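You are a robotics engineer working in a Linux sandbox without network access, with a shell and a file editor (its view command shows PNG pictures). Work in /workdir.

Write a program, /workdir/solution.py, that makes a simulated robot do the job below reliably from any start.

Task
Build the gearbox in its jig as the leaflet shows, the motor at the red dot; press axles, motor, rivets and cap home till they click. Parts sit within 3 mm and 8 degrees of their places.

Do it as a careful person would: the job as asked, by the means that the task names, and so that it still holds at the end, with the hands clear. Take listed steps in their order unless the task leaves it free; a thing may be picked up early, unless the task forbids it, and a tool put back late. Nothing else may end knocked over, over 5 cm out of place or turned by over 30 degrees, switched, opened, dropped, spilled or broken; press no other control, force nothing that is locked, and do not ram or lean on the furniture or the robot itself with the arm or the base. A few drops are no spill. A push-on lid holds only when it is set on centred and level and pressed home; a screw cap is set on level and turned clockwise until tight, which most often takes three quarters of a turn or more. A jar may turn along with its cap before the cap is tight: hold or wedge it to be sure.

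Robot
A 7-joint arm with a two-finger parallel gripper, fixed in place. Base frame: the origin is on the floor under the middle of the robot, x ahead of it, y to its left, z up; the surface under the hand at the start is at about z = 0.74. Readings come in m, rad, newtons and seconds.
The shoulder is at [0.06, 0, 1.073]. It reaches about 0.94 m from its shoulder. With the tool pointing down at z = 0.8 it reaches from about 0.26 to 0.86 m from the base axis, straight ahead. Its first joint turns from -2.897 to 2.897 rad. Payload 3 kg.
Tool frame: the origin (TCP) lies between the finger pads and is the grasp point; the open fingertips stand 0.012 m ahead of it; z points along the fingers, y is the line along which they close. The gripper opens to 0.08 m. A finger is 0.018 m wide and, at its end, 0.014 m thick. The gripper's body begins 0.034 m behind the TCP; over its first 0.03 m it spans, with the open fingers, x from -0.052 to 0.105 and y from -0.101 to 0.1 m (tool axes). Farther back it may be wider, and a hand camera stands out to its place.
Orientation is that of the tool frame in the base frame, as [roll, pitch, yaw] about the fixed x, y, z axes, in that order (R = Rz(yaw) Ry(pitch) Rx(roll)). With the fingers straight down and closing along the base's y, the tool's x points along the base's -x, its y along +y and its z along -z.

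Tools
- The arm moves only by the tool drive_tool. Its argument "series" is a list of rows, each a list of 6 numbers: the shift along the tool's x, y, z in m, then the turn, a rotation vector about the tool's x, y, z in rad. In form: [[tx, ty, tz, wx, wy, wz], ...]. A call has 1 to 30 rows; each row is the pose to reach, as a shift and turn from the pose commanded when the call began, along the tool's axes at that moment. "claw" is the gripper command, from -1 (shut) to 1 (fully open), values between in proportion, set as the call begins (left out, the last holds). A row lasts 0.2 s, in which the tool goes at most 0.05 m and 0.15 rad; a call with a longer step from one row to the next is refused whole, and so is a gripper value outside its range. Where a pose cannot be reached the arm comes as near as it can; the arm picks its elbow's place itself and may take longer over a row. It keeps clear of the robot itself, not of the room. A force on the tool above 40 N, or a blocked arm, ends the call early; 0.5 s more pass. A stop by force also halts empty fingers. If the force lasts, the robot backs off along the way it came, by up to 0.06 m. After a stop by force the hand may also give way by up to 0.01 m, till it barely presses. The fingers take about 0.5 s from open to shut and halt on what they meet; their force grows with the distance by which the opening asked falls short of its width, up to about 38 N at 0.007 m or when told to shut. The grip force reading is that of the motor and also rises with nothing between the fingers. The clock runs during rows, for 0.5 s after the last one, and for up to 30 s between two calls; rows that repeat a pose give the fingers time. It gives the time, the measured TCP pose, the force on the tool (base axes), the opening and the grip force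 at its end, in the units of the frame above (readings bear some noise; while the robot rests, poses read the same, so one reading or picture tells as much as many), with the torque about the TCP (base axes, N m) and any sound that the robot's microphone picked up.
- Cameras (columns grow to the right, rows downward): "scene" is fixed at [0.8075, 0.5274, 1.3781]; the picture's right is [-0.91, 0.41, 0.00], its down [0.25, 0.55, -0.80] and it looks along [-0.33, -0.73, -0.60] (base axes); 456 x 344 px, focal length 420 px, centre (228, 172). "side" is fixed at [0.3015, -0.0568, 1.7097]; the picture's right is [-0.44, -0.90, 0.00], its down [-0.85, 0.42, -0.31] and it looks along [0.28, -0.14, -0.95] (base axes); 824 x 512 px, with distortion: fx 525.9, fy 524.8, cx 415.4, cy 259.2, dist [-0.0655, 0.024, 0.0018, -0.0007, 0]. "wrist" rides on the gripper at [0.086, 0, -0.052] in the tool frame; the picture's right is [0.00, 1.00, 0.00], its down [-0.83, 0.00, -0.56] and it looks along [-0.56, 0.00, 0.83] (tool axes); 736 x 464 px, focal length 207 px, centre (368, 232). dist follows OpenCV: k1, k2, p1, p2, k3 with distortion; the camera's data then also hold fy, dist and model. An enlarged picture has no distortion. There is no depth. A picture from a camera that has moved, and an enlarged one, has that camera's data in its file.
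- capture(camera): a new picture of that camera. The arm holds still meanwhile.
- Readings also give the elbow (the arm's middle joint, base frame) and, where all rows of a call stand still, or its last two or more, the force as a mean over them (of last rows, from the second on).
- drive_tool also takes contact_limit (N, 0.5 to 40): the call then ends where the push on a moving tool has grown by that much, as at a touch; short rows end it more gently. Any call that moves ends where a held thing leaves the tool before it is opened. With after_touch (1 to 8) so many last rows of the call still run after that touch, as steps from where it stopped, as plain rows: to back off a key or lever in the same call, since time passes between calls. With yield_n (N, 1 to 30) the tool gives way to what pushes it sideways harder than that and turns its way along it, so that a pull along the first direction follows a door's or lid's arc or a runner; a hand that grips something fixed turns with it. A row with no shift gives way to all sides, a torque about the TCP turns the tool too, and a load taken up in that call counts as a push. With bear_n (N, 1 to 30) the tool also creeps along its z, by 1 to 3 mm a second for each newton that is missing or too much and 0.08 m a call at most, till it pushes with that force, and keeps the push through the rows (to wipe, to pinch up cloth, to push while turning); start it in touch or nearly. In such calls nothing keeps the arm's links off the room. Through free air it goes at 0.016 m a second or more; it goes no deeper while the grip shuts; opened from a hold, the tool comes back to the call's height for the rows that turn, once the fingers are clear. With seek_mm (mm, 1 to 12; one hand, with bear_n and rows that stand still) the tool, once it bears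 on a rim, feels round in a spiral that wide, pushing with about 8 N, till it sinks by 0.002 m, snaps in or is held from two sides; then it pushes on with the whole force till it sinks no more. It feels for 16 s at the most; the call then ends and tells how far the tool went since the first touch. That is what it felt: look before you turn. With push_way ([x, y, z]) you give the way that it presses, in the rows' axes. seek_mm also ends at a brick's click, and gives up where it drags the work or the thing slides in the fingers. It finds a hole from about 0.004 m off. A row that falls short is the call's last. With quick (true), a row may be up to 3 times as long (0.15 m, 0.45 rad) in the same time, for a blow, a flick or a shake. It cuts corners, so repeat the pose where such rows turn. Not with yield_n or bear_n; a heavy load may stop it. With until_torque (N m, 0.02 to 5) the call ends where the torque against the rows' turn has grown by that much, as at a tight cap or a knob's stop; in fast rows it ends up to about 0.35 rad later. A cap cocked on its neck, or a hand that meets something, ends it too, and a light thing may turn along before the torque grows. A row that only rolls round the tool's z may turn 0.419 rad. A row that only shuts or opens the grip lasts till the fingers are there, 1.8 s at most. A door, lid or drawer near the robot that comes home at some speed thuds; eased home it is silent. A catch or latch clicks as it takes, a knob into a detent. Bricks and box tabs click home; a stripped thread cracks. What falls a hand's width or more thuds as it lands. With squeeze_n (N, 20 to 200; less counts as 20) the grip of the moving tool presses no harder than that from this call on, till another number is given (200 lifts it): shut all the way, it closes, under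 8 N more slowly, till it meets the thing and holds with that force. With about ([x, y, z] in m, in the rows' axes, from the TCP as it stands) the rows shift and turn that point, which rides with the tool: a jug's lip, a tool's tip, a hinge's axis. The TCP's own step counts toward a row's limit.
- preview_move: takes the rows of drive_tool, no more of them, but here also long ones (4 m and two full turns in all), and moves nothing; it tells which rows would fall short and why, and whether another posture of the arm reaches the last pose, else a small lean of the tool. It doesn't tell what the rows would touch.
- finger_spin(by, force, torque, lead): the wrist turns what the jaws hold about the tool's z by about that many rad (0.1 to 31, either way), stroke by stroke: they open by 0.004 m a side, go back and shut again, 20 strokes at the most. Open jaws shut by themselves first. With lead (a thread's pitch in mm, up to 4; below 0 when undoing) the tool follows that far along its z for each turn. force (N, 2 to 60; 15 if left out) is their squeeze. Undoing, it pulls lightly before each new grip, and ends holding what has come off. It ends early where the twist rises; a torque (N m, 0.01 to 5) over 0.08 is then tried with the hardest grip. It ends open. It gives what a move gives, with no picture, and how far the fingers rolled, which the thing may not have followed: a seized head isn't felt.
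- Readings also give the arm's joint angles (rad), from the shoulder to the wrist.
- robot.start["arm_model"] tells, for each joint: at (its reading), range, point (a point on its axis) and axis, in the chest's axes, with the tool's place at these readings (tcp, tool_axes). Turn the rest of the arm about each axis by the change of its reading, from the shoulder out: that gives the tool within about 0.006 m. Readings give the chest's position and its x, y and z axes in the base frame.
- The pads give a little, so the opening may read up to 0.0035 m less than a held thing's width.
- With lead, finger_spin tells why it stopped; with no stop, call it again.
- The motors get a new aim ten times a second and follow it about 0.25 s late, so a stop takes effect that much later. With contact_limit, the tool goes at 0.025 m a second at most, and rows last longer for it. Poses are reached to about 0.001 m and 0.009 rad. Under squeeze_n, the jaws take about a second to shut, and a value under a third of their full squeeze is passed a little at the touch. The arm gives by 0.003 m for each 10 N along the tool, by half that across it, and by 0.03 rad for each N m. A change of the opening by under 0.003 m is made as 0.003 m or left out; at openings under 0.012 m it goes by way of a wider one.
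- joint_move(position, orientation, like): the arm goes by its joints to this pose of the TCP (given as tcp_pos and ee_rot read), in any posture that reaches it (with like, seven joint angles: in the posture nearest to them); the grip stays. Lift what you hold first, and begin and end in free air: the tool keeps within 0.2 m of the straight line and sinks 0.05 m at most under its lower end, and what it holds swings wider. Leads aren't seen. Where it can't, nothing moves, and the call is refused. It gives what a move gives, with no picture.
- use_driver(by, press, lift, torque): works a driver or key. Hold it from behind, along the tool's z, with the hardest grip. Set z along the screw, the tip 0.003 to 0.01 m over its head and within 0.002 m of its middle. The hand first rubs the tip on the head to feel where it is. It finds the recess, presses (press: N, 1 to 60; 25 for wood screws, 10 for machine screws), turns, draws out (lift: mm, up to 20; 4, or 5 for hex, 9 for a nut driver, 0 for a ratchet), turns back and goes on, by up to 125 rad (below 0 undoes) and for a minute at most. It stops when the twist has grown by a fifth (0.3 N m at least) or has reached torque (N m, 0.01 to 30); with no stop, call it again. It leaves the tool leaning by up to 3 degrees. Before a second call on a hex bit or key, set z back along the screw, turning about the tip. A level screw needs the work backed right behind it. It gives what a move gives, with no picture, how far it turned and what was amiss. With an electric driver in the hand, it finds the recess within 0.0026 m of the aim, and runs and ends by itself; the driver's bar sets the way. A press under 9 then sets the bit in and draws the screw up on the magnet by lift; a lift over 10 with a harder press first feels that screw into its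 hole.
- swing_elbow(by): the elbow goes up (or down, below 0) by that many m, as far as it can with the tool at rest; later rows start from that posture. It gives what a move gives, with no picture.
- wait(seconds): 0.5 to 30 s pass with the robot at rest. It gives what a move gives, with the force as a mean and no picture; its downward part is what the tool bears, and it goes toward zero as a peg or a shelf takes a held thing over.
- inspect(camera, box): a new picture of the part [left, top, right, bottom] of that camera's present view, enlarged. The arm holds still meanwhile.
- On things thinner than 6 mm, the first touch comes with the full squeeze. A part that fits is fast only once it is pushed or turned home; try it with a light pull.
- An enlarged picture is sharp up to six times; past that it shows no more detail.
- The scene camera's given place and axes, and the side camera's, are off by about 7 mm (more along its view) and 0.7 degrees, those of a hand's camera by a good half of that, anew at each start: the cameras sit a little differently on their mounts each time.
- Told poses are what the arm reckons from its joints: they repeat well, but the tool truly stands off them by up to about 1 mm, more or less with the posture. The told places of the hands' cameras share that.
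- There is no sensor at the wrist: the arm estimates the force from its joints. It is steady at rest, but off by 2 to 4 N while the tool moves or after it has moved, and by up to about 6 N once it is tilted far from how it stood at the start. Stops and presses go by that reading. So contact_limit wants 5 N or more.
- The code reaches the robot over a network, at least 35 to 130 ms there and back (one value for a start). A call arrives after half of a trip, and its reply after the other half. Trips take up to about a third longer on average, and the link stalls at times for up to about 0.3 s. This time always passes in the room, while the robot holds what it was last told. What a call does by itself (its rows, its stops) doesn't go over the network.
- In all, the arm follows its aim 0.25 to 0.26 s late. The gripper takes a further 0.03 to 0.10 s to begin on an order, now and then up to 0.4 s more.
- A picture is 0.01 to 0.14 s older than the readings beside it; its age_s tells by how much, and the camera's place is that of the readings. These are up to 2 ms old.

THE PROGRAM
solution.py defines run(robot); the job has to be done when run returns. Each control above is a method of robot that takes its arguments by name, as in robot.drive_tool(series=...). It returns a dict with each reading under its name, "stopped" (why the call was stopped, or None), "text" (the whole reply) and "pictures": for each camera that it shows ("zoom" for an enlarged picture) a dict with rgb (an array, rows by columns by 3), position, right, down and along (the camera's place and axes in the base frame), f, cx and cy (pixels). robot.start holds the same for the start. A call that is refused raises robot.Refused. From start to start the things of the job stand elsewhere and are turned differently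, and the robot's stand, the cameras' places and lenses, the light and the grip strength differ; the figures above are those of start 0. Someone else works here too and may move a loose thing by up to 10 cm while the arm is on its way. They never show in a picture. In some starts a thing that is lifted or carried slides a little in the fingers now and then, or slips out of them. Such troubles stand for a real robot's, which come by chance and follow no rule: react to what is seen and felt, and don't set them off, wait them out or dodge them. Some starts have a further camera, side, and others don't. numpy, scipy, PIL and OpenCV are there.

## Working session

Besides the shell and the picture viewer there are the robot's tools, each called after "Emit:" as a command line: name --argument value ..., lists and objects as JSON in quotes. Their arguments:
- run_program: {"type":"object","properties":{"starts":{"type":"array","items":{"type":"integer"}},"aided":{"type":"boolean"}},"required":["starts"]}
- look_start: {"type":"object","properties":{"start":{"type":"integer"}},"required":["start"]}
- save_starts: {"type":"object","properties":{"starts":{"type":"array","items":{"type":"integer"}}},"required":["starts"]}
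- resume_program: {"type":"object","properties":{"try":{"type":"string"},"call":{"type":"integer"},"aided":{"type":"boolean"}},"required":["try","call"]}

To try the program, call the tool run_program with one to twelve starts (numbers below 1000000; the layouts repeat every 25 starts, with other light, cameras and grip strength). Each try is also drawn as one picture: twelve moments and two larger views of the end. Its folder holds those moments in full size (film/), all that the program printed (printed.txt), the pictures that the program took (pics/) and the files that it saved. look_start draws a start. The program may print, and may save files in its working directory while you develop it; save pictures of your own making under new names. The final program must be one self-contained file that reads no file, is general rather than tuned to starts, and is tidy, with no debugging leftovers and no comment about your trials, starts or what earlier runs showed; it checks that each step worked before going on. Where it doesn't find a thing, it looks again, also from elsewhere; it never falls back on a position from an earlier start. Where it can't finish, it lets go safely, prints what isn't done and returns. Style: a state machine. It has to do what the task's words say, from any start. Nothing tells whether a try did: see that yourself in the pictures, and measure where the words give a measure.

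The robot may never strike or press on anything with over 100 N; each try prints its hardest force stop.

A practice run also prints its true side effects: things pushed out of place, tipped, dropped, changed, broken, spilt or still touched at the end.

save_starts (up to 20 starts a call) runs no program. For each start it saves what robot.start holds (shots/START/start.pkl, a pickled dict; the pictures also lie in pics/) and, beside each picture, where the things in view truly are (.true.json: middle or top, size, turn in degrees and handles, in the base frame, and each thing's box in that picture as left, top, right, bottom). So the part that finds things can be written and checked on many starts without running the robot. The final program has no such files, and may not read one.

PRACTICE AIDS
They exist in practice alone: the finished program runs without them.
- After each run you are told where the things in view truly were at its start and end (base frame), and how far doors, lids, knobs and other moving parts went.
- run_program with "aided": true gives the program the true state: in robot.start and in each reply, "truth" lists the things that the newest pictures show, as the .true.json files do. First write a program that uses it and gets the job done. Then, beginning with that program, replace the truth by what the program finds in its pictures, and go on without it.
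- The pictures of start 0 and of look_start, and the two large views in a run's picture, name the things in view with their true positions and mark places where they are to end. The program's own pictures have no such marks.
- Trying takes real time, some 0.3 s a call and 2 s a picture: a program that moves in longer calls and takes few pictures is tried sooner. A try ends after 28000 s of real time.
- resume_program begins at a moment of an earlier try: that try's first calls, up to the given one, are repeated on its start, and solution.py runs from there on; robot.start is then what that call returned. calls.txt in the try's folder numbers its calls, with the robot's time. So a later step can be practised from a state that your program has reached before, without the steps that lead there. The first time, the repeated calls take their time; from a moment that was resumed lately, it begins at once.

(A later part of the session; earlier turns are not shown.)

```bash
cd /workdir; cat src/i_bench.py
```

```text
# ---------------------------------------------------------------- the leaflet's steps and the bench

@dataclass(eq=False)
class Step:
    kind: Kind
    seat: tuple             # in mm from the middle of the case's underside
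    entry: float            # the part is guided over so many mm above its seat
    lifts: tuple = (0,)     # the heights above its seat at which it may be let go
    clicks: bool = False


AXLE_TOP = 37
STEPS = [
    Step(CASE, (0, 0, 0), 6),
    *(Step(AXLE, (x, 0, 4), top - 4, clicks=True) for x, top in zip(AXLE_X, BOSS_TOPS)),
    *(Step(GEAR, (x, 0, top), AXLE_TOP - top, (9, 11)) for x, top in zip(AXLE_X[:3], BOSS_TOPS)),
    Step(OUTPUT, (AXLE_X[3], 0, BOSS_TOPS[3]), AXLE_TOP - BOSS_TOPS[3], (4, 7)),
    Step(MOTOR, (MOTOR_X, 0, 9.4), 9, (0, 2, 4, 5.5), clicks=True),
    *(Step(kind, (x, 0, top + 7.5), AXLE_TOP - top - 7.5, (4, 6)) for kind, x, top in zip(SLEEVES, AXLE_X, BOSS_TOPS)),
    Step(PLATE, (0, 0, 34), 21),
    *(Step(RIVET, (x, y, 28), 9, (0, 2, 4), clicks=True) for x, y in POSTS),
    Step(ROLLER, (AXLE_X[3], 0, 37), 18, (0, 3, 6)),
    Step(CAP, (AXLE_X[3], 0, 49), 6, (0, 2), clicks=True)]

# What holds a part upright on the board: the places, the height of the part's underside, the guided depth.
HOLDERS = {AXLE: (AXLE_CUPS, 6, 11), RIVET: (RIVET_CUPS, 9, 9), MOTOR: ([MOTOR_RING], 10, 7)}
UPSIDE_DOWN = pose(R=DOWN)


@dataclass(eq=False)
class Goal:
    """A place to bring a part to, with all the poses in which it may be let go there."""
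    name: str
    seat: np.ndarray
    entry: float
    poses: np.ndarray
    costs: np.ndarray


def alike_poses(kind, T, count=24):
    """The poses that a part cannot be told apart in."""
    turns = list(spins(np.zeros(3), count if kind.round else 2 if kind is MOTOR else 1))
    flips = [np.eye(4), pose(EZ * kind.height * MM, rot(EX * math.pi))][:1 + kind.flips]
    return [T @ turn @ flip for flip in flips for turn in turns]


def guided_goal(name, kind, seat, entry, lifts, cost):
    rows = [(moved(T, EZ * lift * MM), cost + 0.2 * lift) for lift in lifts for T in alike_poses(kind, seat)]
    return Goal(name, seat, entry * MM, *map(np.array, zip(*rows)))


class Bench:
    """What is known of where everything is."""

    def __init__(self, joints, board, jig):
        self.joints, self.board, self.jig = joints, board, jig
        self.fixtures = [board, jig]
        self.loose = []
        self.built = {}         # the part of each step that is done
        self.clutter = None

    @property
    def floor(self):
        return self.board.pose[2, 3]

    def things(self, but=None):
        return [thing for thing in [*self.fixtures, *self.built.values(), *self.loose] if thing is not but]

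    def seat(self, step):
        return self.jig.pose @ pose(np.add(step.seat, (0, 0, JIG_TOP)) * MM)

    def register(self, views, fixture):
        """What makes told poses true near the jig or the board, in the posture of these views."""
        whole = near = fixture.kind.shape
        if fixture is self.jig and self.built:
            near = Shape()
            for step in self.built:
                near.include(step.kind.shape, np.add(step.seat, (0, 0, JIG_TOP)), rims=not step.kind.toothed)
            whole = Shape().include(near).include(whole)
        solids = [part.solid for part in self.loose if distance(part.middle, fixture.middle) < 0.2]

        def error(x):
            return fixture.pose @ flat_pose(*x) @ inv(fixture.pose)

        x = np.zeros(4)
        for shape, spread, widths in ((whole, (1.5, 1.5, 0.5, 0.3), (2, 1.3, 0.8, 0.5)),
                                      (near, (0.4, 0.4, 0.1, 0.3), (0.5, 0.35, 0.25))):
            x, met = fit_edges(lambda x: [(v, shape, fixture.pose, solids, error(x) @ v.pose) for v in views],
                               x, np.array(spread) * (MM, MM, MM, DEG), widths)
        return error(x) if met > 0.25 else np.eye(4), met

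    def on_jig(self, part):
        return (np.abs(apply(inv(self.jig.pose), part.middle)[:2]) < np.array([76, 42]) * MM + min(part.kind.radius, 0.03) / 2).all()

    def undo(self, step):
        """Counts a step as not done, and with it those whose parts keep the hand from its part."""
        for later in STEPS[STEPS.index(step):]:
            covers = later.kind is PLATE or later.seat[:2] == step.seat[:2] and later.kind is not GEAR
            if covers and later in self.built:
                self.loose.append(self.built.pop(later))

    def relief(self, things, centre, half, cell, margins):
        origin = centre[:2] - half * MM
        points = grid(flat_pose(*origin, 0, 0), (0, 2 * half), (0, 2 * half), cell)
        heights = np.zeros(points.shape[:2], np.float32)
        for block in sorted((block for thing in things for block in thing.blocks), key=lambda b: b[:, 2].max()):
            fill_hull(heights, (block[:, :2] - origin) / (cell * MM), float(block[:, 2].max()))
        return Relief(np.maximum(heights, self.clutter.at(points) + np.float32(self.floor)), origin, cell * MM, margins)

    def overview(self, but=None):
        return self.relief(self.things(but), at(self.board.pose, -100, -130), 640, 4, (6, 14))

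    def site(self, centre, part, lying_there=True):
        near = self.relief(self.things(part), centre, 50 + part.kind.radius / MM, 0.5, (0.6, 1.5, 3))
        return Site(self.joints, near, self.overview(None if lying_there else part))

    def free_spot(self, part=None):
        """An open place on the mat that the arm reaches with ease, away from where a part lies now."""
        relief = self.overview()
        heights = relief.maps[0]
        room = cv2.distanceTransform(np.uint8(heights < self.floor + MM), cv2.DIST_L2, 5) * relief.cell
        points = np.dstack([*np.meshgrid(*[o + np.arange(len(heights)) * relief.cell for o in relief.origin]), 0 * heights + self.floor])
        reach = np.linalg.norm((points - self.joints.shoulder)[..., :2], axis=2)
        wanted = 0.085 + (part.kind.radius if part else 0) / 2
        score = np.minimum(room, wanted) - np.maximum(np.abs(reach - 0.52) - 0.06, 0)
        score -= 0.03 * np.linalg.norm(points - self.jig.pose[:3, 3], axis=2)
        return points[np.unravel_index(score.argmax(), score.shape)]

    def open_goal(self, name, part, turns, costs, lifts=(0.5,)):
        """Poses on a free spot, for some turns of the part."""
        spot, rows = self.free_spot(part), []
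        for (R, cost), lift in itertools.product(zip(turns, costs), lifts):
            T = about_middle(part.kind, spot, R)
            rise = self.floor + lift * MM - apply(T, part.kind.shape.corners)[:, 2].min()
            rows.append((moved(T, EZ * rise), cost + 0.15 * lift))
        return Goal(name, pose(spot), 0.0, *map(np.array, zip(*rows)))

    def goals(self, part, step, used):
        """Where a part may go next, best first: its seat, or a place from which that is easier to reach."""
        kind, tilt = part.kind, tilt_of(part.pose)
        lying = 40 * DEG < tilt < 140 * DEG
        turns = [rot(EZ * angle * DEG) for angle in range(0, 360, 15)]
        if step:
            yield guided_goal("seat", kind, self.seat(step), step.entry, step.lifts, 0.0)
        if kind in HOLDERS:
            places, height, entry = HOLDERS[kind]
            seats = [self.board.pose @ pose(np.r_[place, height] * MM) for place in places]
            seats = [T for T in seats if all(distance(other.middle[:2], T[:2, 3]) > 0.012 + other.kind.radius / 2
                                             for other in self.loose if not other.kind.length)]
            for T in sorted(seats, key=lambda T: distance(T[:3, 3], self.jig.pose[:3, 3]))[:2]:
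                goal = guided_goal("holder", kind, T, entry, (0, 2, 4), 3.0 + 3 * used["holder"])
                if kind is MOTOR:
                    goal = guided_goal("holder", replace(kind, flats=False), T, entry, (0, 2), goal.costs.min())
                yield goal
        else:
            upright = [T[:3, :3] for T in alike_poses(kind, np.eye(4))] if kind.round else turns
            yield self.open_goal("upright", part, upright, [3.0 + 3 * used["upright"]] * len(upright), (0.5, 3))
        if not kind.length and (lying or tilt > 140 * DEG or kind is MOTOR):
            outward = direction(self.joints.bearing(self.free_spot(part)))
            flat = [turn @ rot(EY * math.pi / 2) @ rot(EZ * roll) for turn in turns for roll in (0, math.pi)]
            costs = [5.0 + 3 * used["lying"] + 3 * abs(R[:, 2] @ outward) for R in flat]
            yield self.open_goal("lying", part, flat, costs, (0.5, 4, 8))

    def plan(self, part, step, used):
        """The next move for a part, or None where the hand has no room to take it."""
        site = self.site(part.middle, part)
        ways, best = [grasps for grasps in ways_to_take(part.kind, part.pose, site) if grasps], None
        for goal in self.goals(part, step, used) if ways else ():
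            if not best or goal.costs.min() + min(grasps[0].cost for grasps in ways) < best.cost:
                best = self.plan_onward(part, ways, goal, best)
        if not best or best.cost > 12:
            ways += rough_ways(part.kind, part.pose, site)
            best = self.plan_onward(part, ways, self.aside_goal(part, 9.0 + 3 * used["aside"]), best)
        return best

    def aside_goal(self, part, cost=0.0):
        """A free spot, with the part leaning as it does now."""
        turns = [rot(EZ * angle * DEG) @ part.pose[:3, :3] for angle in range(0, 360, 15)]
        return self.open_goal("aside", part, turns, [cost] * len(turns), (1.5, 10, 20, 35))

    def plan_onward(self, part, ways, goal, best=None):
        return cheapest_move(ways, goal, self.site(goal.seat[:3, 3], part, False), best)

    def plan_push(self, part, step):
        """An upright grasp with which to bring home a part that is in its guide already."""
        seat = self.seat(step)
        up = EZ * max(part.middle[2] - at(seat, z=part.kind.height / 2)[2], 0.0)
        home = moved(part.pose, -up)
        grasps = [grasp for way in ways_to_take(part.kind, home, self.site(part.middle, part)) for grasp in way]
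        best = min(grasps, key=lambda grasp: grasp.cost + 4 * tilt_of(grasp.tool @ UPSIDE_DOWN), default=None)
        return best and replace(best, tool=moved(best.tool, up), part=moved(best.part, up), spot=best.part,
                                goal=Goal("home", best.part, step.entry * MM, None, None))

    def look_poses(self, part, eyes, avoid):
        """Two poses of the tool, turned alike, from which the camera sees a part well."""
        centre, scale = part.middle, 1.6 if part.kind.length else 1.0
        bearing = self.joints.bearing(centre)
        pairs, costs = [], []
        for yaw, lean, (x, z, cost) in itertools.product(np.arange(12) * 30 * DEG + bearing, (0, 15, 30), LOOKS):
            R = tool_axes(yaw, direction(bearing - math.pi / 2) * lean * DEG)
            pairs.append([pose(centre - R @ (x, 45 * side, z) * MM * scale, R) for side in SIDES])
            costs.append(cost + sum(max(0.0, 1.2 - distance(eyes.camera(pairs[-1][0])[:3, 3], old) / 0.1) for old in avoid))
        pairs = np.array(pairs)
        costs = costs + Site(self.joints, None, self.overview()).rate(pairs, finger_points(0, 80), aloft=True).mean(1)
        points = apply(part.pose, part.kind.shape.corners[::3]) * 0.8 + centre * 0.2
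        others = [thing for thing in self.things(part) if distance(thing.middle, centre) < thing.kind.radius + 0.05]
        best = np.argsort(costs)[:40]
        for i in best:
            for T in pairs[i]:
                eye = eyes.camera(T)[:3, 3]
                costs[i] += 2 * np.mean(sum(thing.hides(points, eye) for thing in others) > 0)
        i = min(best, key=lambda i: costs[i])
        return list(pairs[i]) if np.isfinite(costs[i]) else []


# Where a part may lie in the tool's x and z (mm) to be looked at, and what each choice costs.
LOOKS = ((45, 75, 0.1), (10, 80, 0.0), (-35, 85, 0.6), (-80, 110, 1.5))
```

```bash
cd /workdir; cat src/j_job.py
```

```text
# ---------------------------------------------------------------- the job

class State(Enum):
    SURVEY = auto()
    SEARCH = auto()
    CHOOSE = auto()
    LOCATE = auto()
    PLAN = auto()
    PICK = auto()
    CARRY = auto()
    ALIGN = auto()
    INSERT = auto()
    PRESS = auto()
    WITHDRAW = auto()
    RELEASE = auto()
    CHECK = auto()
    FINISH = auto()
    DONE = auto()


STATIONS = ((-280, -400), (-280, -250), (-280, -100), (-100, -100), (80, -100), (80, -250), (-100, -250),
            (80, -400), (-100, -400))
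# Where a part that has met a rim is tried next, in mm toward the camera and across.
RETRIES = ((0, 0), (0, 0), (0.8, 0), (-0.8, 0), (0, 0.8), (0, -0.8), (1.6, 0), (-1.6, 0),
           (1, 1.2), (-1, -1.2), (1, -1.2), (-1, 1.2))
MOST_LOOKS = 12         # for one step of the leaflet
MOST_SEARCHES = 3


class Job:
    """The state machine. Each state is the method of its name and returns the state that follows."""

    def __init__(self, robot):
        self.robot = robot
        self.arm = Arm(robot)
        self.eyes = Eyes(robot, self.arm)
        self.bench = None
        self.step = None
        self.part = None        # the part that is being worked on
        self.aside = False      # whether that part is only in the way
        self.guided = False     # whether it stands in its guide, short of its seat
        self.move = None
        self.held = None        # the part's pose in the tool while it is held
        self.grip = 0.0         # the opening on it
        self.shift = np.zeros(3)    # of this try from where the goal was measured
        self.error = np.eye(4)  # what makes told poses true at the goal
        self.begin_step(STEPS[0])

    def run(self):
        state = State.SURVEY
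        while state is not State.DONE:
            state = self.enter(state)

    def enter(self, state):
        return getattr(self, state.name.lower())()

    def begin_step(self, step):
        self.step = step
        self.tries = Counter()
        self.doubted = []
        self.looked_from = []
        self.arm.clicked = False

    # ------------------------------------------------------------ moving and looking

    def travel(self, T, gap=None):
        """Goes up, over and down to a pose by the shortest way that has room. Tells whether it arrived."""
        arm, bench = self.arm, self.bench
        relief = bench.overview(self.part if self.held is not None else None)
        load = [BODY, finger_points(0, max(arm.gap, gap or 0) / MM)]
        if self.held is not None:
            load.append(apply(self.held, self.part.kind.shape.corners))
        load = np.vstack(load)

        def routes():
            if min(arm.aim[2, 3], T[2, 3]) > bench.floor + 0.065:
                yield [T]
            for hubs, height in itertools.product(((), (0,), (1,), (0, 1)), (0.09, 0.13, 0.2, 0.28)):
                ends = [moved(P, EZ * max(0.0, bench.floor + height - P[2, 3])) for P in (arm.aim, T)]
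                middle = [pose(bench.free_spot() + EZ * height, ends[i][:3, :3]) for i in hubs]
                yield [ends[0], *middle, ends[1], T]

        best = (np.inf,)
        for route in routes():
            poses = np.array(arm.path(route, 0.015))
            tight, wide = relief.room(carried(poses, load))
            risk = 8 * (wide < 8 * MM).sum() + 200 * (tight < 0).sum() + 200 * (arm.joints.solve(poses)[1] < 0.03).sum()
            best = min(best, (risk + len(poses), route), key=lambda entry: entry[0])
            if risk == 0:
                break
        return not arm.move(*best[1], rest=2, gap=gap)

    def rise(self, height):
        return self.arm.move(moved(self.arm.aim, EZ * height), speed=0.012, rest=1)

    def photo(self, points, margin):
        return self.bench.clutter.mark(self.eyes.look(points, margin))

    def scan(self, board, round_):
        """Pictures of the whole field; each round takes them from other places."""
        dx, dy, yaw = ((0, 0, 0), (-60, 50, 25), (-30, -30, -25))[round_ % 3]
        R = tool_axes(heading(board) + (90 + yaw) * DEG)
        views = []
        for x, y in STATIONS:
            place = at(board, x + dx, y + dy, 200) - R[:, 0] * 0.087
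            excess = distance(place[:2], self.arm.joints.shoulder[:2]) - 0.76
            T = pose(place - max(excess, 0.0) * direction(self.arm.joints.bearing(place)), R)
            if self.bench:
                self.travel(T)
            else:
                self.arm.move(T, rest=2)
            views.append(self.eyes.look_down())
        return views

    def take_stock(self, views, levels):
        """Finds the loose parts and the clutter in pictures of the whole field."""
        bench, board = self.bench, self.bench.board.pose
        wanted = Counter(step.kind for step in STEPS if step not in bench.built)
        bench.loose = [part for part in bench.loose if part.kind is AXLE]
        for kind in filter(wanted.get, (CASE, PLATE)):
            met, T = spot_slab(kind, views, board, bench.things())
            if met > 0.35:
                bench.loose.append(Thing(kind, T))
        if len(bench.fixtures) < 3:
            bench.fixtures += [Thing(REST, flat_pose(*part.pose[:2, 3], bench.floor, heading(part.pose)))
                               for part in bench.loose if part.kind is PLATE]
        for least, kinds in ((80, (OUTPUT, GEAR, ROLLER, MOTOR)), (26, (CAP, *SLEEVES, RIVET, AXLE))):
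            bench.clutter = Clutter(views, board, bench.things(), least)
            for view in views:
                bench.clutter.mark(view)
            for kind in kinds:
                missing = wanted[kind] - sum(part.kind is kind for part in bench.loose)
                doubted = [place for other, place in self.doubted if other is kind]
                if missing > 0:
                    bench.loose += find_parts(kind, missing, views, board, bench.things(), levels, doubted)
        bench.clutter = Clutter(views, board, bench.things(), 16)

    def close_up(self, fixture, points):
        """A close picture of some points on the jig or the board; also measures the error of told poses there."""
        views = [self.photo(np.vstack(fixture.blocks), 3 * MM), self.photo(points, 8 * MM)]
        self.error, _ = self.bench.register(views, fixture)
        return views[1]

    def find_in_hand(self, view):
        """Measures how the part sits between the fingers; it may have slid down in them."""
        T, axes = view.tool @ self.held, frame_along(-EZ, view.tool[:3, 0])
        kept = fit_pose([view], self.part.kind, T, (0.5, 0.3, 0.25, 0.5, 1, 0.5), (0.8, 0.5, 0.35, 0.25, 0.15), axes=axes)
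        slid = max((fit_pose([view], self.part.kind, moved(T, -EZ * depth * MM), (0.7, 0.3, 1.5, 0.7, 4, 0.7),
                             (1.2, 0.8, 0.5, 0.35, 0.25, 0.15), axes=axes) for depth in (0, 2.5, 5, 8)), key=lambda fit: fit[1])
        T, met = slid if slid[1] > kept[1] + 0.08 else kept
        if met > 0.3:
            self.held = inv(view.tool) @ T

    def in_hand(self):
        """The present hold, as the only way to take the part."""
        self.part.pose = self.arm.aim @ self.held
        return [[Grasp(0.0, self.arm.aim, self.part.pose, self.move.width)]]

    def lower(self, tool, enough):
        """Lowers the tool to a pose, or to so far above it, easing the part past a rim. Tells whether it got there."""
        arm = self.arm
        for _ in range(4):
            touched = arm.creep(tool, 7, 1.2 * MM)
            short = arm.pose[2, 3] - tool[2, 3]
            if not touched or short < enough:
                return True
            if self.lost() or arm.press(9, min(short, 2.5 * MM)) < min(short - 0.7 * MM, 1.5 * MM):
                break
        return False

    def offset_from_seat(self):
        """The part's distance from its seat sideways and upward (mm), and its turn from it (degrees)."""
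        kind, seat = self.part.kind, self.bench.seat(self.step)
        shift = (self.part.middle - at(seat, z=kind.height / 2)) / MM
        turn = min(angle_between(T[:3, 2], self.part.pose[:3, 2]) if kind.round else
                   np.linalg.norm(rotvec(inv(T) @ self.part.pose)) for T in alike_poses(kind, seat, 1))
        return math.hypot(*shift[:2]), shift[2], turn / DEG

    def judge(self):
        """Decides from the part's measured pose what it needs next."""
        self.guided = False
        if self.aside or self.part.kind is not self.step.kind:
            return State.PLAN
        across, above, turn = self.offset_from_seat()
        if across > 2.5 or turn > 10 or above > self.step.entry - 0.5:
            return State.PLAN
        fast = self.arm.clicked or not self.step.clicks or self.tries["press"] >= 2
        if fast and above < (2.0 if self.arm.clicked else 1.3) and turn < 5:
            self.part.pose = self.bench.seat(self.step)
            self.bench.loose.remove(self.part)
            self.bench.built[self.step] = self.part
            return State.CHOOSE
        self.guided = self.tries["home"] < 2 * self.tries["seat"] + 1
        return State.PLAN

    def lost(self):
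        return self.arm.gap < max(0.7 * MM, self.grip - 3 * MM)

    # ------------------------------------------------------------ the states

    def survey(self):
        """Finds the bench and how the camera sits on the hand, then every part."""
        arm, eyes = self.arm, self.eyes
        views = [View(picture) for picture in self.robot.start["pictures"].values()]
        for turn in (0, -50, 100, -150, 200):
            if turn:
                centre = pose(arm.joints.shoulder)
                arm.move(centre @ flat_pose(0, 0, 0, turn * DEG) @ inv(centre) @ arm.aim, rest=1)
                views = [View(self.robot.capture(camera=name)["pictures"][name]) for name in ("wrist", "scene")]
            score, rough = max((spot_board([view], flat_pose(0, 0, TABLE, 0), (-1000, 1000), (-1000, 1000), 10, 5)
                                for view in views), key=lambda found: found[0])
            if score > 1.1:
                break
        else:
            return State.FINISH
        views = self.scan(rough, self.tries["survey"])
        fingers = []
        for gap in (0.016, 0.07):
            arm.move(pose(at(rough, -150, -330, 90), arm.aim[:3, :3]), gap=gap, rest=3)
            fingers.append(eyes.look_at_fingers())
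        eyes.fit_place(fingers)
        for view in views:
            eyes.correct(view)
        _, rough = spot_board(views, rough, (-260, 260), (-200, 200), 3, 2)
        board = Thing(BOARD, fit_pose(views, BOARD, rough, (5, 5, 3, 0.01, 0.01, 2), (4, 2.5, 1.5))[0])
        met = eyes.fit_turn(views, [board], (2, 1.2, 0.8, 0.5))
        eyes.balance(views, board)
        jig_met, T = spot_slab(JIG, views, board.pose, [board])
        if min(met, jig_met) < 0.45:
            self.tries["survey"] += 1
            return State.SURVEY if self.tries["survey"] < 3 else State.FINISH
        jig = Thing(JIG, T)
        eyes.fit_place(fingers)
        eyes.fit_turn(views, [board, jig], (1, 0.6, 0.4, 0.3))
        self.bench = Bench(arm.joints, board, jig)
        self.bench.loose = [Thing(AXLE, board.pose @ pose(np.r_[place, HOLDERS[AXLE][1]] * MM)) for place in AXLE_CUPS]
        self.take_stock(views, (5, 11, 17, 25))
        return State.CHOOSE

    def search(self):
        """Looks over the whole field again."""
        self.tries["search"] += 1
        if self.tries["search"] > MOST_SEARCHES:
            return State.FINISH
        self.take_stock(self.scan(self.bench.board.pose, self.tries["search"] - 1), (2, 7, 12, 18, 25, 33, 41, 50))
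        return State.CHOOSE

    def choose(self):
        """Takes the next part of the leaflet in turn, after whatever else lies on the jig."""
        bench = self.bench
        step = next((step for step in STEPS if step not in bench.built), None)
        if step is None:
            return State.FINISH
        if step is not self.step:
            self.begin_step(step)
        in_the_way = [part for part in bench.loose if part.kind is not step.kind and bench.on_jig(part)
                      and not (bench.built and self.tries[part] >= 2)]
        parts = [part for part in bench.loose if part.kind is step.kind]
        self.aside = bool(in_the_way)
        if in_the_way:
            self.part = min(in_the_way, key=lambda part: self.tries[part] - part.middle[2])
        elif parts:
            self.part = min(parts, key=lambda part: self.tries[part] + distance(part.middle, bench.seat(step)[:3, 3]))
        return State.LOCATE if in_the_way or parts else State.SEARCH

    def locate(self):
        """Measures the part's pose from two sides."""
        bench, part = self.bench, self.part
        self.tries["look"] += 1
        if self.tries["look"] > MOST_LOOKS:
            return State.FINISH
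        views = []
        for T in sorted(bench.look_poses(part, self.eyes, self.looked_from), key=lambda T: distance(T, self.arm.aim)):
            self.travel(T)
            views.append(self.photo(part.middle, 1.3 * part.kind.radius + 0.01))
        if views and bench.built and bench.on_jig(part):
            error, _ = bench.register(views, bench.jig)
            for view in views:
                view.pose = error @ view.pose
        score, others = 0.0, bench.things(part)
        if views and part.kind.length:
            solids = [thing.solid for thing in others]
            T, _ = fit_pose(views, part.kind, part.pose, (5, 5, 3, 1, 1, 4), (4, 2.5, 1.5), solids)
            T, score = fit_pose(views, part.kind, T, (2, 2, 2, 3, 3, 2), (1.5, 1, 0.6, 0.4, 0.25), solids)
        elif views:
            score, T = identify(part.kind, part.middle, views, others, bench.floor, part.pose)
        if score < 0.4 or self.tries[part] >= 4:
            self.looked_from += [view.eye for view in views]
            self.doubted.append((part.kind, part.middle))
            bench.loose.remove(part)
            return State.SEARCH
        part.pose = T
        return self.judge()

    def plan(self):
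        """Chooses a grasp and where to bring the part with it."""
        bench, part = self.bench, self.part
        self.move = self.guided and bench.plan_push(part, self.step) or \
            bench.plan(part, None if self.aside else self.step, self.tries)
        if self.move:
            return State.PICK
        self.tries[part] += 1
        near = [other for other in bench.loose if other is not part and self.tries[other] < self.tries[part]
                and distance(other.middle, part.middle) < other.kind.radius + part.kind.radius + 0.03]
        if not near:
            return State.CHOOSE
        self.part, self.aside = min(near, key=lambda other: distance(other.middle, part.middle)), True
        return State.LOCATE

    def pick(self):
        """Checks the part's place from just above it, goes down gently and takes it."""
        arm, part, move = self.arm, self.part, self.move
        kind = part.kind
        clear = max(25 * MM, apply(move.part, kind.shape.corners)[:, 2].max() + 25 * MM - move.tool[2, 3])
        if not self.travel(moved(move.tool, EZ * clear), (move.width + OPENING) * MM):
            self.tries[part] += 1
            return State.SEARCH
        view = self.photo(apply(move.part, kind.shape.corners), 5 * MM)
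        T, met = fit_pose([view], kind, move.part, (0.8, 0.8, 0.15, 0.3, 0.3, 1), (1.2, 0.8, 0.5, 0.35, 0.25),
                          [thing.solid for thing in self.bench.things(part)])
        if met < 0.3 or distance(T[:3, 3], move.part[:3, 3]) > 2.5 * MM:
            self.tries[part] += 1
            return State.LOCATE
        tool = T @ inv(move.part) @ move.tool
        arm.move(moved(tool, EZ * (clear - 10 * MM)), speed=0.01)
        if arm.creep(tool, step=2 * MM) and arm.pose[2, 3] - tool[2, 3] > 1.5 * MM:
            self.rise(clear)
            self.tries[part] += 1
            return State.LOCATE
        arm.grip(0.0)
        self.held = moved(inv(tool) @ T, (inv(arm.pose) @ tool)[:3, 3] * (1, 0, 1))
        self.grip = arm.gap
        if self.lost() or not move.rough and abs(arm.gap / MM - move.width + 0.7) > 2.5:
            self.tries[part] += 1
            self.held = None
            arm.grip((move.width + OPENING) * MM)
            self.rise(clear)
            return State.LOCATE
        self.tries[move.goal.name] += 1
        self.tries["insert"] = 0
        self.error = np.eye(4)
        if move.goal.name == "home":
            move.spot = moved(arm.aim @ self.held, EZ * (move.spot[2, 3] - T[2, 3]))
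            return State.INSERT
        self.rise(35 * MM)
        return State.CARRY

    def above_goal(self, height):
        """The tool's pose with the part so far above where it begins to be guided."""
        goal, spot = self.move.goal, self.move.spot
        top = max(goal.seat[2, 3] + goal.entry - spot[2, 3], 0.0) if goal.entry else 0.0
        return inv(self.error) @ moved(spot, EZ * (top + height)) @ inv(self.held)

    def dropped(self):
        self.held = None
        self.bench.loose.remove(self.part)
        self.rise(30 * MM)
        return State.SEARCH

    def carry(self):
        """Brings the part above its goal."""
        if not self.lost():
            self.travel(self.above_goal(10 * MM))
        if self.lost():
            return self.dropped()
        return State.ALIGN if self.move.goal.entry else State.INSERT

    def align(self):
        """Measures the part in the hand and the goal under it, and brings the one over the other."""
        arm, bench, part, goal = self.arm, self.bench, self.part, self.move.goal
        before = self.held
        part.pose = arm.pose @ before
        points = np.vstack([*part.blocks, moved(goal.seat, EZ * goal.entry)[:3, 3]])
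        self.find_in_hand(self.close_up(bench.jig if goal.name == "seat" else bench.board, points))
        if np.linalg.norm(rotvec(self.held @ inv(before))) > 4 * DEG:
            self.tries["insert"] += 1
            move = self.tries["insert"] < len(RETRIES) and bench.plan_onward(part, self.in_hand(), goal)
            self.move = move or self.move
            return State.CARRY if move else State.WITHDRAW
        toward, across = RETRIES[self.tries["insert"]]
        self.shift = frame_along(-EZ, arm.aim[:3, 0]) @ (toward, across, 0) * MM
        arm.move(moved(self.above_goal(3 * MM), self.shift), speed=0.004, rest=1)
        return State.INSERT

    def insert(self):
        """Lowers the part gently into its goal."""
        arm, move, goal = self.arm, self.move, self.move.goal
        tool = inv(self.error) @ move.spot @ inv(self.held)
        lift = move.spot[2, 3] - goal.seat[2, 3]
        clicks = goal.name in ("seat", "home") and self.step.clicks
        arm.clicked = arm.popped = False
        if not goal.entry:
            arm.creep(tool, 7, 1.2 * MM)
            return State.RELEASE
        tool = moved(tool, self.shift * (goal.name != "home"))
        arrived = self.lower(tool, max(goal.entry - lift - 3 * MM, MM) if clicks else MM)
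        if self.lost():
            return self.dropped()
        if goal.name == "home" or arrived:
            upright = tilt_of(tool @ UPSIDE_DOWN) < 15 * DEG and lift < 0.5 * MM
            return State.PRESS if clicks and (upright or goal.name == "home") else State.RELEASE
        self.tries["insert"] += 1
        arm.move(moved(arm.aim, EZ * max(self.above_goal(4 * MM)[2, 3] - arm.aim[2, 3], 3 * MM)), speed=0.004, rest=2)
        return State.ALIGN if self.tries["insert"] < len(RETRIES) else State.WITHDRAW

    def press(self):
        """Presses the held part home till it clicks."""
        self.tries["press"] += 1
        tool = inv(self.error) @ self.move.spot @ inv(self.held)
        self.arm.press(32, self.arm.pose[2, 3] - tool[2, 3] + 3 * MM)
        return State.RELEASE

    def withdraw(self):
        """Takes a part that will not go in to a free spot, to begin with it anew."""
        self.rise(20 * MM)
        ways = self.in_hand()
        self.move = self.bench.plan_onward(self.part, ways, self.bench.aside_goal(self.part))
        self.error = np.eye(4)
        return State.CARRY if self.move else State.FINISH

    def release(self):
        """Opens a little and backs off upward."""
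        arm, bench, part, goal = self.arm, self.bench, self.part, self.move.goal
        part.pose = self.error @ arm.pose @ self.held
        arm.grip(self.move.width * MM + (OPENING - 2) * MM)
        self.held = None
        self.rise(max(25 * MM, np.vstack(part.blocks)[:, 2].max() + 25 * MM - arm.aim[2, 3]))
        if goal.name not in ("seat", "home"):
            if goal.entry:
                part.pose = moved(part.pose, goal.seat[:3, 3] - self.move.spot[:3, 3])
            return State.CHOOSE if self.aside else State.LOCATE
        return State.CHECK

    def check(self):
        """Looks whether the part sits where the leaflet shows it, and heeds a snap that was heard to come undone."""
        bench, part, step = self.bench, self.part, self.step
        kind, seat = part.kind, bench.seat(step)
        above = np.clip(self.offset_from_seat()[1], 0, step.entry) * MM
        view = self.close_up(bench.jig, np.vstack([apply(seat, kind.shape.corners), part.middle]))
        view.pose = self.error @ view.pose
        solids = [thing.solid for thing in bench.things(part)]
        spread = (0.6, 0.6, 1, 0.5, 0.5, 0.5) if kind.length else (0.2, 0.2, 1.5, 1, 1, 1)
        T, met = max((fit_pose([view], kind, moved(seat, EZ * lift), spread, (1, 0.6, 0.4, 0.25), solids)
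                      for lift in np.arange(0, above + 1.5 * MM, 2.5 * MM)), key=lambda fit: fit[1])
        if met > 0.4:
            part.pose = T
        following = self.judge() if met > 0.4 else State.LOCATE
        if self.arm.popped:
            self.arm.popped = False
            for other in [other for other in bench.built if other.kind is AXLE]:
                if kind is PLATE or other.seat[:2] == step.seat[:2]:
                    bench.undo(other)
                    following = State.CHOOSE
        return following

    def finish(self):
        """Takes the hand clear and tells what is not done."""
        left = [step.kind.name for step in STEPS if not self.bench or step not in self.bench.built]
        if self.bench:
            self.travel(pose(self.bench.free_spot() + 0.22 * EZ, tool_axes(yaw_and_lean(self.arm.aim)[0])))
        print("Not built in: " + ", ".join(left) if left else "The gearbox is built.")
        return State.DONE


def run(robot):
    Job(robot).run()
```

```bash
cd /workdir; python dev/cl.py 020_start2 612 634 40; echo; python dev/cl.py 020_start5 450 466 40; echo; python dev/cl.py 020_start8 250 262 40; cat dev/cl.py; cat build.py
```

```text
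612 8 [ 6.  0. 14.] q [-1.61  0.9   0.21  1.61 -1.03  0.58  1.72] p [ 143.  -702.5  755.7] F [ 1. -1. -1.] g20.2   time: 1051.2 | tcp_pos: [0.143, -0.7025, 0
613 1 [0. 0. 0.] q [-1.61  0.9   0.21  1.61 -1.03  0.58  1.72] p [ 143.  -702.5  755.8] F [ 0. -1. -1.] g12.6   time: 1052.2 | tcp_pos: [0.143, -0.7025, 0
614 6 [-15.  -0. -32.] q [-1.62  0.83  0.23  1.66 -0.98  0.61  1.68] p [ 142.8 -702.8  790.9] F [ 1. -2. -1.] g12.6   time: 1054.0 | tcp_pos: [0.1428, -0.7028, 
615 26 [ 393.   23. -225.] q [-1.46  0.58  0.56  2.19 -1.49  0.19  1.19] p [ 478.4 -399.6  828.4] F [-0. -1. -1.] g12.6   time: 1060.2 | tcp_pos: [0.4784, -0.3996, 
618 18 [0. 1. 0.] q [-1.26  0.74  0.22  1.87 -2.05 -0.48  1.04] p [ 479.1 -398.8  827.7] F [-0. -2.  2.] g12.6   time: 1065.3 | tcp_pos: [0.4791, -0.3988, 
621 5 [5. 0. 5.] q [-1.36  0.78  0.31  1.89 -2.03 -0.44  0.96] p [ 478.4 -398.9  819.8] F [ 0. -2. -0.] g12.6   time: 1067.6 | tcp_pos: [0.4784, -0.3989, 
622 6 [4. 0. 5.] q [-1.36  0.79  0.32  1.89 -2.03 -0.44  0.95] p [ 478.  -398.9  817.1] F [-1. -1.  2.] g12.6 stopped in row 6: the force on the tool changed by as much as was asked; the commanded pose now lies on the row's line, as far along as the tool got  time: 1069.6 | tcp_pos: [0.478, -0.3989, 0
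623 4 [2. 1. 2.] q [-1.37  0.79  0.32  1.89 -2.02 -0.43  0.94] p [ 477.7 -398.4  816.4] F [-1. -1.  8.] g12.6   time: 1071.0 | tcp_pos: [0.4777, -0.3984, 
624 4 [1. 0. 1.] q [-1.37  0.8   0.33  1.89 -2.02 -0.43  0.94] p [ 477.7 -398.5  813. ] F [-1. -3. -0.] g12.6   time: 1072.3 | tcp_pos: [0.4777, -0.3985, 
625 2 [-1. -1.  0.] q [-1.37  0.8   0.32  1.89 -2.02 -0.43  0.94] p [ 478.1 -398.7  812.3] F [-1. -3.  0.] g12.6   time: 1073.3 | tcp_pos: [0.4781, -0.3987, 
626 1 [-0.  1. -0.] q [-1.38  0.8   0.34  1.9  -2.02 -0.41  0.93] p [ 478.1 -397.6  813.4] F [-3. -2. -0.] g12.6   time: 1074.1 | tcp_pos: [0.4781, -0.3976, 
627 1 [0. 0. 0.] q [-1.38  0.8   0.33  1.9  -2.02 -0.41  0.93] p [ 478.2 -397.6  813.4] F [-1. -2. -0.] g17.8   time: 1075.0 | tcp_pos: [0.4782, -0.3976, 
628 6 [-16.  -0. -20.] q [-1.33  0.73  0.28  1.9  -2.03 -0.46  0.99] p [ 478.3 -397.9  838. ] F [ 1. -2.  2.] g17.8   time: 1076.8 | tcp_pos: [0.4783, -0.3979, 
631 15 [ 2. -1.  2.] q [-0.98  0.72  0.05  1.67 -2.59 -0.57  2.07] p [ 477.  -396.4  836.4] F [ 0. -3.  0.] g20.6   time: 1080.7 | tcp_pos: [0.477, -0.3964, 0
632 11 [ 119.  150. -144.] q [-0.88  0.64 -0.06  1.78 -2.52 -0.57  2.09] p [ 465.9 -373.7  846.3] F [-0. -2.  0.] g20.6   time: 1081.7 | tcp_pos: [0.4659, -0.3737, 
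634 10 [-14.  60. -88.] q [-0.82  0.62 -0.12  1.8  -2.49 -0.57  2.09] p [ 464.5 -370.8  848.1] F [-0. -2. -1.] g20.6   time: 1082.8 | tcp_pos: [0.4645, -0.3708, 

450 1 [0. 0. 0.] q [ 0.91  0.74  0.52  2.09 -1.44  1.23 -0.42] p [256.1 484.7 755.8] F [ 0.  0. -1.] g8.8   time: 720.5 | tcp_pos: [0.2561, 0.4847, 0.
451 6 [ 27.  -0. -23.] q [ 0.89  0.65  0.55  2.13 -1.39  1.23 -0.46] p [255.7 484.9 790.7] F [-1.  1. -2.] g8.8   time: 722.2 | tcp_pos: [0.2557, 0.4849, 0.
452 27 [250.  32. 304.] q [ 0.1   0.95  0.25  1.66 -1.77 -0.3   1.02] p [629.3 357.5 784.1] F [-0. -1. -2.] g8.8   time: 728.2 | tcp_pos: [0.6293, 0.3575, 0.
455 5 [ 4. -1.  7.] q [ 0.31  0.96  0.02  1.55 -1.84 -0.41  1.25] p [630.7 358.7 776.8] F [ 1.  0. -0.] g8.8   time: 730.1 | tcp_pos: [0.6307, 0.3587, 0.
456 9 [6. 0. 8.] q [ 0.3   0.97  0.03  1.55 -1.83 -0.4   1.23] p [630.8 358.4 772.6] F [-1. -1. -1.] g8.8 stopped in row 9: the force on the tool changed by as much as was asked; the commanded pose now lies on the row's line, as far along as the tool got  time: 732.5 | tcp_pos: [0.6308, 0.3584, 0.
457 4 [2. 0. 2.] q [ 0.28  0.97  0.04  1.57 -1.82 -0.39  1.2 ] p [629.8 357.4 769.1] F [ 0. -2. -2.] g8.8   time: 733.8 | tcp_pos: [0.6298, 0.3574, 0.
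458 2 [-0. -0.  1.] q [ 0.29  0.97  0.04  1.56 -1.82 -0.39  1.21] p [630.  358.3 769.1] F [-0. -1. -2.] g8.8   time: 734.8 | tcp_pos: [0.63, 0.3583, 0.76
459 3 [1. 0. 2.] q [ 0.28  0.98  0.04  1.56 -1.82 -0.39  1.2 ] p [629.9 358.1 767. ] F [-0. -1. -2.] g8.8   time: 735.9 | tcp_pos: [0.6299, 0.3581, 0.
460 1 [0. 0. 0.] q [ 0.28  0.98  0.05  1.56 -1.81 -0.39  1.19] p [629.9 357.9 765.9] F [ 0.  0. -2.] g13.6   time: 737.0 | tcp_pos: [0.6299, 0.3579, 0.
461 6 [-15.  -0. -20.] q [ 0.34  0.92 -0.02  1.57 -1.85 -0.43  1.28] p [630.1 358.5 792. ] F [-0.  0. -3.] g13.6   time: 738.8 | tcp_pos: [0.6301, 0.3585, 0.
462 14 [-25. -44. -37.] q [ 0.43  0.93 -0.06  1.3  -2.46 -0.58  2.08] p [635.6 353.5 829.7] F [-0. -0. -2.] g13.6   time: 740.5 | tcp_pos: [0.6356, 0.3535, 0.
464 11 [-35.  47.  14.] q [ 0.46  0.92 -0.1   1.31 -2.44 -0.57  2.09] p [633.6 354.4 828.5] F [ 2. -1. -3.] g13.6   time: 741.5 | tcp_pos: [0.6336, 0.3544, 0.
466 12 [ 7.  4. 32.] q [ 0.46  0.91 -0.1   1.34 -2.43 -0.56  2.09] p [631.1 353.4 828.4] F [ 0. -0. -2.] g16.4   time: 745.2 | tcp_pos: [0.6311, 0.3534, 0.

250 9 [-76. 163.  -0.] q [-1.9  -0.57  1.86  2.16  0.71  0.93 -0.88] p [609.1  13.4 939.6] F [-0.  0.  2.] g12.2   time: 422.9 | tcp_pos: [0.6091, 0.0134, 0.
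252 10 [ 212. -100.    0.] q [-1.66 -0.45  1.31  2.57  0.63  0.8  -1.27] p [ 457.4 -164.5  939.7] F [1. 1. 2.] g12.2   time: 425.6 | tcp_pos: [0.4574, -0.1645, 0
254 9 [-76. 163.   0.] q [-1.19 -0.67  1.29  2.64  0.84  0.92 -0.99] p [459.4  16.  939.9] F [-0. -1.  1.] g12.2   time: 428.2 | tcp_pos: [0.4594, 0.016, 0.9
256 20 [  28. -344.   81.] q [-2.61 -1.03  1.92  1.94  1.13  1.1   0.46] p [ 575.4 -309.4  858.8] F [0. 1. 1.] g12.2   time: 447.9 | tcp_pos: [0.5754, -0.3094, 0
258 7 [-0. 90. -0.] q [-2.77 -1.14  1.98  1.59  1.11  1.19  0.63] p [ 664.9 -317.8  858.5] F [-2.  2.  1.] g12.2   time: 450.0 | tcp_pos: [0.6649, -0.3178, 0
"cl.py run a b: the drive calls between two numbers"
import sys,pickle,glob,numpy as np
np.set_printoptions(precision=2,suppress=True,linewidth=200)
L=pickle.load(open(sorted(glob.glob(f'/workdir/runs/*{sys.argv[1]}'))[-1]+'/log.pkl','rb'))
for n in range(int(sys.argv[2]),int(sys.argv[3])+1):
    if n in L and L[n][0]!='inspect':
        nm,kw,r=L[n]; s=np.array(kw.get('series',[[0]*6]))
        print(n,len(s),(s[-1,:3]*1000).round(0),'q',np.array(r['joint angles']),'p',(np.array(r['tcp_pos'])*1000).round(1),'F',np.round(r['force']),f"g{r['finger_gap']*1000:.1f}",r['stopped'] or '',r.get('heard') or '',r['text'][:int(sys.argv[4])].replace('\n',' | ') if len(sys.argv)>4 else '')
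"""build.py            -> dev/sol.py only (src + harness)
build.py dev [NAME=value ...] -> also solution.py with the harness ; build.py final -> solution.py without it"""
import glob,sys,re
src=''.join(open(f).read() for f in sorted(glob.glob('/workdir/src/*.py')))
har=open('/workdir/dev/harness.py').read()
open('/workdir/dev/sol.py','w').write(src+har)
if len(sys.argv)>1:
    for a in sys.argv[2:]:
        k,v=a.split('=',1); har=re.sub(rf'^{k} = .*$',f'{k} = {v if v.isdigit() else repr(v)}',har,flags=re.M)
    open('/workdir/solution.py','w').write(src+(har if sys.argv[1]=='dev' else ''))
```

```bash
cd /workdir; cat dev/rp.py dev/fv.py dev/truth.py dev/an.py; ls dev
```

```text
"offline replay: job,state,robot = at_call('015_start0', n) loads the last snapshot at or before call n"
from mt import *
import sol,glob,os,time,truth
from sol import _LOG,snap_load,traced
class Replay:
    class Refused(Exception): pass
    def __init__(s,d,n):
        s.d,s.n,s.t=d,n,0; s.log=pickle.load(open(d+'/log.pkl','rb'))
        ks=[k for k in sorted(s.log) if s.log[k][0]=='inspect']; fs=sorted(glob.glob(d+'/pics/*_zoom.png'),key=lambda f:int(os.path.basename(f).split('_')[0])); s.files=dict(zip(ks[::-1],fs[::-1])) if len(fs)>len(ks) else dict(zip(ks,fs))
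        if os.path.exists(d+'/start.pkl'): s.start=pickle.load(open(d+'/start.pkl','rb'))
    def reply(s,n):
        name,kw,r=s.log[n]; r=dict(r)
        if r.get('pictures'): r['pictures']={c:{**p,'rgb':cv2.imread(s.files[n])[:,:,::-1].copy()} for c,p in r['pictures'].items()}
        return name,r
    def __getattr__(s,name):
        def call(**kw):
            while True:
                s.n+=1; nm,r=s.reply(s.n)
                if nm==name: s.t=r.get('time',s.t); return r
                if name=='drive_tool':
                    s.n-=1; return s.reply(max(k for k in s.log if k<=s.n and s.log[k][0]==name))[1]
        return call
def folder(run): return sorted(glob.glob(f'/workdir/runs/*{run}'))[-1]
def at_call(run,n,state=None):
    d=folder(run); fs=[f for f in sorted(glob.glob(d+'/snaps/*.pkl'),key=os.path.getmtime) if int(os.path.basename(f)[:4])<=n and (not state or state in f)]
    f=fs[-1]; robot=Replay(d,int(os.path.basename(f)[:4])); job=snap_load(f,robot)
    return job,State[os.path.basename(f)[5:-4]],robot
def view_at(job,robot,n):
    "the picture of call n with the job's calibration"
    job.arm.reading=robot.reply(max(k for k in robot.log if k<=n and robot.log[k][0]=='drive_tool'))[1]
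    v=job.eyes.adopt(View(robot.reply(n)[1]['pictures']['zoom']))
    return job.bench.clutter.mark(v) if job.bench else v
def pics_after(robot,n,count): return [k for k in sorted(robot.log) if k>n and robot.log[k][0]=='inspect'][:count]
def show_log():
    print('\n'.join(_LOG)); _LOG.clear()
"fv.py run call[:STATE]...: replays that state offline and draws every fit"
from rp import *
ims=[]; rec=[]; base=sol.fit_pose
def hook(views,kind,T,spread,widths,others=(),**k):
    R,met=base(views,kind,T,spread,widths,others,**k)
    if not sol._quiet[0]: rec.append((views,kind,R,met,others))
    return R,met
sol.fit_pose=hook; ib=sol.identify
def hook2(kind,centre,views,others,*a,**k):
    s,T=ib(kind,centre,views,others,*a,**k); rec.append((views,kind,T,s,[o.solid for o in others])); return s,T
sol.identify=hook2
def draw(v,kind,T,met,others,label):
    g=min(3.5,200/np.percentile(v.rgb,96)); im=np.uint8(np.clip(v.rgb[:,:,::-1]*g,0,255)).copy()
    p,px,n=seen_edges(v,kind.shape,T,others)
    for u in px: cv2.circle(im,(int(round(u[0]*16)),int(round(u[1]*16))),12,(255,0,255),-1,cv2.LINE_AA,4)
    cv2.putText(im,f'{label} {kind.name} {met:.2f}',(5,25),0,0.8,(0,255,255),2); return im
if __name__=='__main__':
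    for a in sys.argv[2:]:
        n,_,s=a.partition(':'); rec=[]; job,st,robot=at_call(sys.argv[1],int(n),s or None)
        try: traced(job,st,robot,False)
        except Exception as e: print('stopped',repr(e))
        show_log()
        for views,kind,T,met,others in rec:
            for v in views: ims.append(draw(v,kind,T,met,others,a))
    tile(ims,3 if len(ims)>4 or len(ims)==3 else 2,w=int(os.environ.get('PW',620)))
import json,numpy as np
def things(s):
    seen={}
    for c in ['side','scene','wrist']:
        try: d=json.load(open(f'/workdir/shots/{s%25}/pics/000_{c}.true.json'))
        except: continue
        for t in d['things']: seen[(t['name'],tuple(t['centre']))]=t
    return list(seen.values())
def board(s):
    g=[t for t in things(s) if t['name']=='white gear']; a=np.radians(g[0]['yaw']); c=np.mean([t['centre'][:2] for t in g],0)
    R=np.array([[np.cos(a),-np.sin(a)],[np.sin(a),np.cos(a)]]); return c-R@[-.075,.055],a,R
"an.py run...: one line per pick, with what was unusual"
import sys,glob,re
def rows(d):
    R=[]
    for l in open(d+'/trace.txt'):
        m=re.match(r'\[(\d+)\] (\w+)->(\w+) (.*)',l)
        if m: R.append([int(m[1]),m[2],m[3],m[4],[]])
        elif R: R[-1][4].append(l.strip())
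    return R
def num(s): return re.sub(r'\s+',' ',re.sub(r'(\.\d)\d+',r'\1',s)).replace('[ ','[').replace(' ]',']')
def summary(d,lo=0,hi=1e9):
    out=[]; last=None
    for n,a,b,s,sub in rows(d):
        if not lo<=n<=hi: continue
        name=s.split(' b=')[0]; t=' '.join(sub); seat=re.search(r'seat\[(.*?)\]',s); tilt=re.search(r' t(\d+) ',s)
        if a in('LOCATE',) and (name!=last): out.append(f'\n{n} {name}:'); last=name
        if a=='LOCATE':
            sc=re.findall(r'score=([-\d.]+)',t) or re.findall(r'fit \w+ met=([\d.]+)',t)[-1:] or ['-']
            out.append(f'L{n}({sc[0][1:]} t{tilt[1]})'+('' if b=='PLAN' else '>'+b))
        elif a=='PLAN':
            m=re.search(r'goal=(\w+) cost=([\d.]+).*tilt (\S+)',s); out.append(f'{m[1]}{m[2]},{m[3].replace("->","/")}' if m and b=='PICK' else 'noplan')
        elif a=='PICK':
            if b not in('CARRY','INSERT'): out.append(f"pick{n}>{b}[{' '.join(re.findall(r'met=[\d.]+|stop\w*|row.{12}',t))} {re.search(r'gap=\S+',s)[0]}]")
        elif a=='ALIGN':
            m=re.search(r'hand (\S+) (.*?) d=\[(.*?)\] r=\[(.*?)\]',t); dd=max(abs(float(x)) for x in m[3].split()); rr=max(abs(float(x)) for x in m[4].split()); rg=re.search(r'register met=(\S+)',t)[1]
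            if dd>1 or rr>2.5 or float(m[1])<.5 or float(rg)<.45: out.append(f'A{n}(h{m[1][1:]} d{dd:.1f} r{rr:.0f} g{rg[1:]})')
        elif a=='INSERT' and b in('ALIGN','WITHDRAW'): out.append('x')
        elif a=='PRESS':
            F=re.findall(r'F=\[.*?([-\d.]+)\s*\]',t); out.append('P'+(F and str(int(max(map(float,F)))) or ''))
        elif a=='CHECK' and b!='CHOOSE': out.append(f'C({num(seat[1]) if seat else ""})' +('' if b=='PLAN' else '>'+b))
        elif a=='SEARCH': out.append(f'SEARCH{n}')
        elif b=='SEARCH' and a not in('CHOOSE',): out.append(f'{a}{n}>SEARCH')
        for w in re.findall(r'\b(snap|pop|thud|crack\w*|Traceback|blocked|left the|leaves)\b',t): out.append({'snap':'*'}.get(w,w.upper()+str(n)))
    return ' '.join(out)
if __name__=='__main__':
    args=[a for a in sys.argv[1:] if not a.isdigit() or a.startswith('0')]; lim=[int(a) for a in sys.argv[1:] if a not in args]
    for a in args:
        for d in sorted(glob.glob(f'/workdir/runs/{a}' if '_' in a else f'/workdir/runs/{a}_*')): print('==',d.split('/')[-1],summary(d,*lim))
__pycache__
an.py
cl.py
dims.py
dl.py
e1.py
e2.py
ed.py
exp.py
fix0.pkl
fix100.pkl
fv.py
harness.py
mt.py
off.py
pv.py
rp.py
sol.py
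t10.py
t11.py
t12.py
t13.py
t14.py
t15.py
t16.py
t2.py
t20.py
t21.py
t22.py
t23.py
t24.py
t25.py
t3.py
t4.py
t5.py
t6.py
t7.py
t8.py
t9.py
t_ik.py
t_motor.py
tr.sh
truth.py
v1.py
x1.py
x2.py
```

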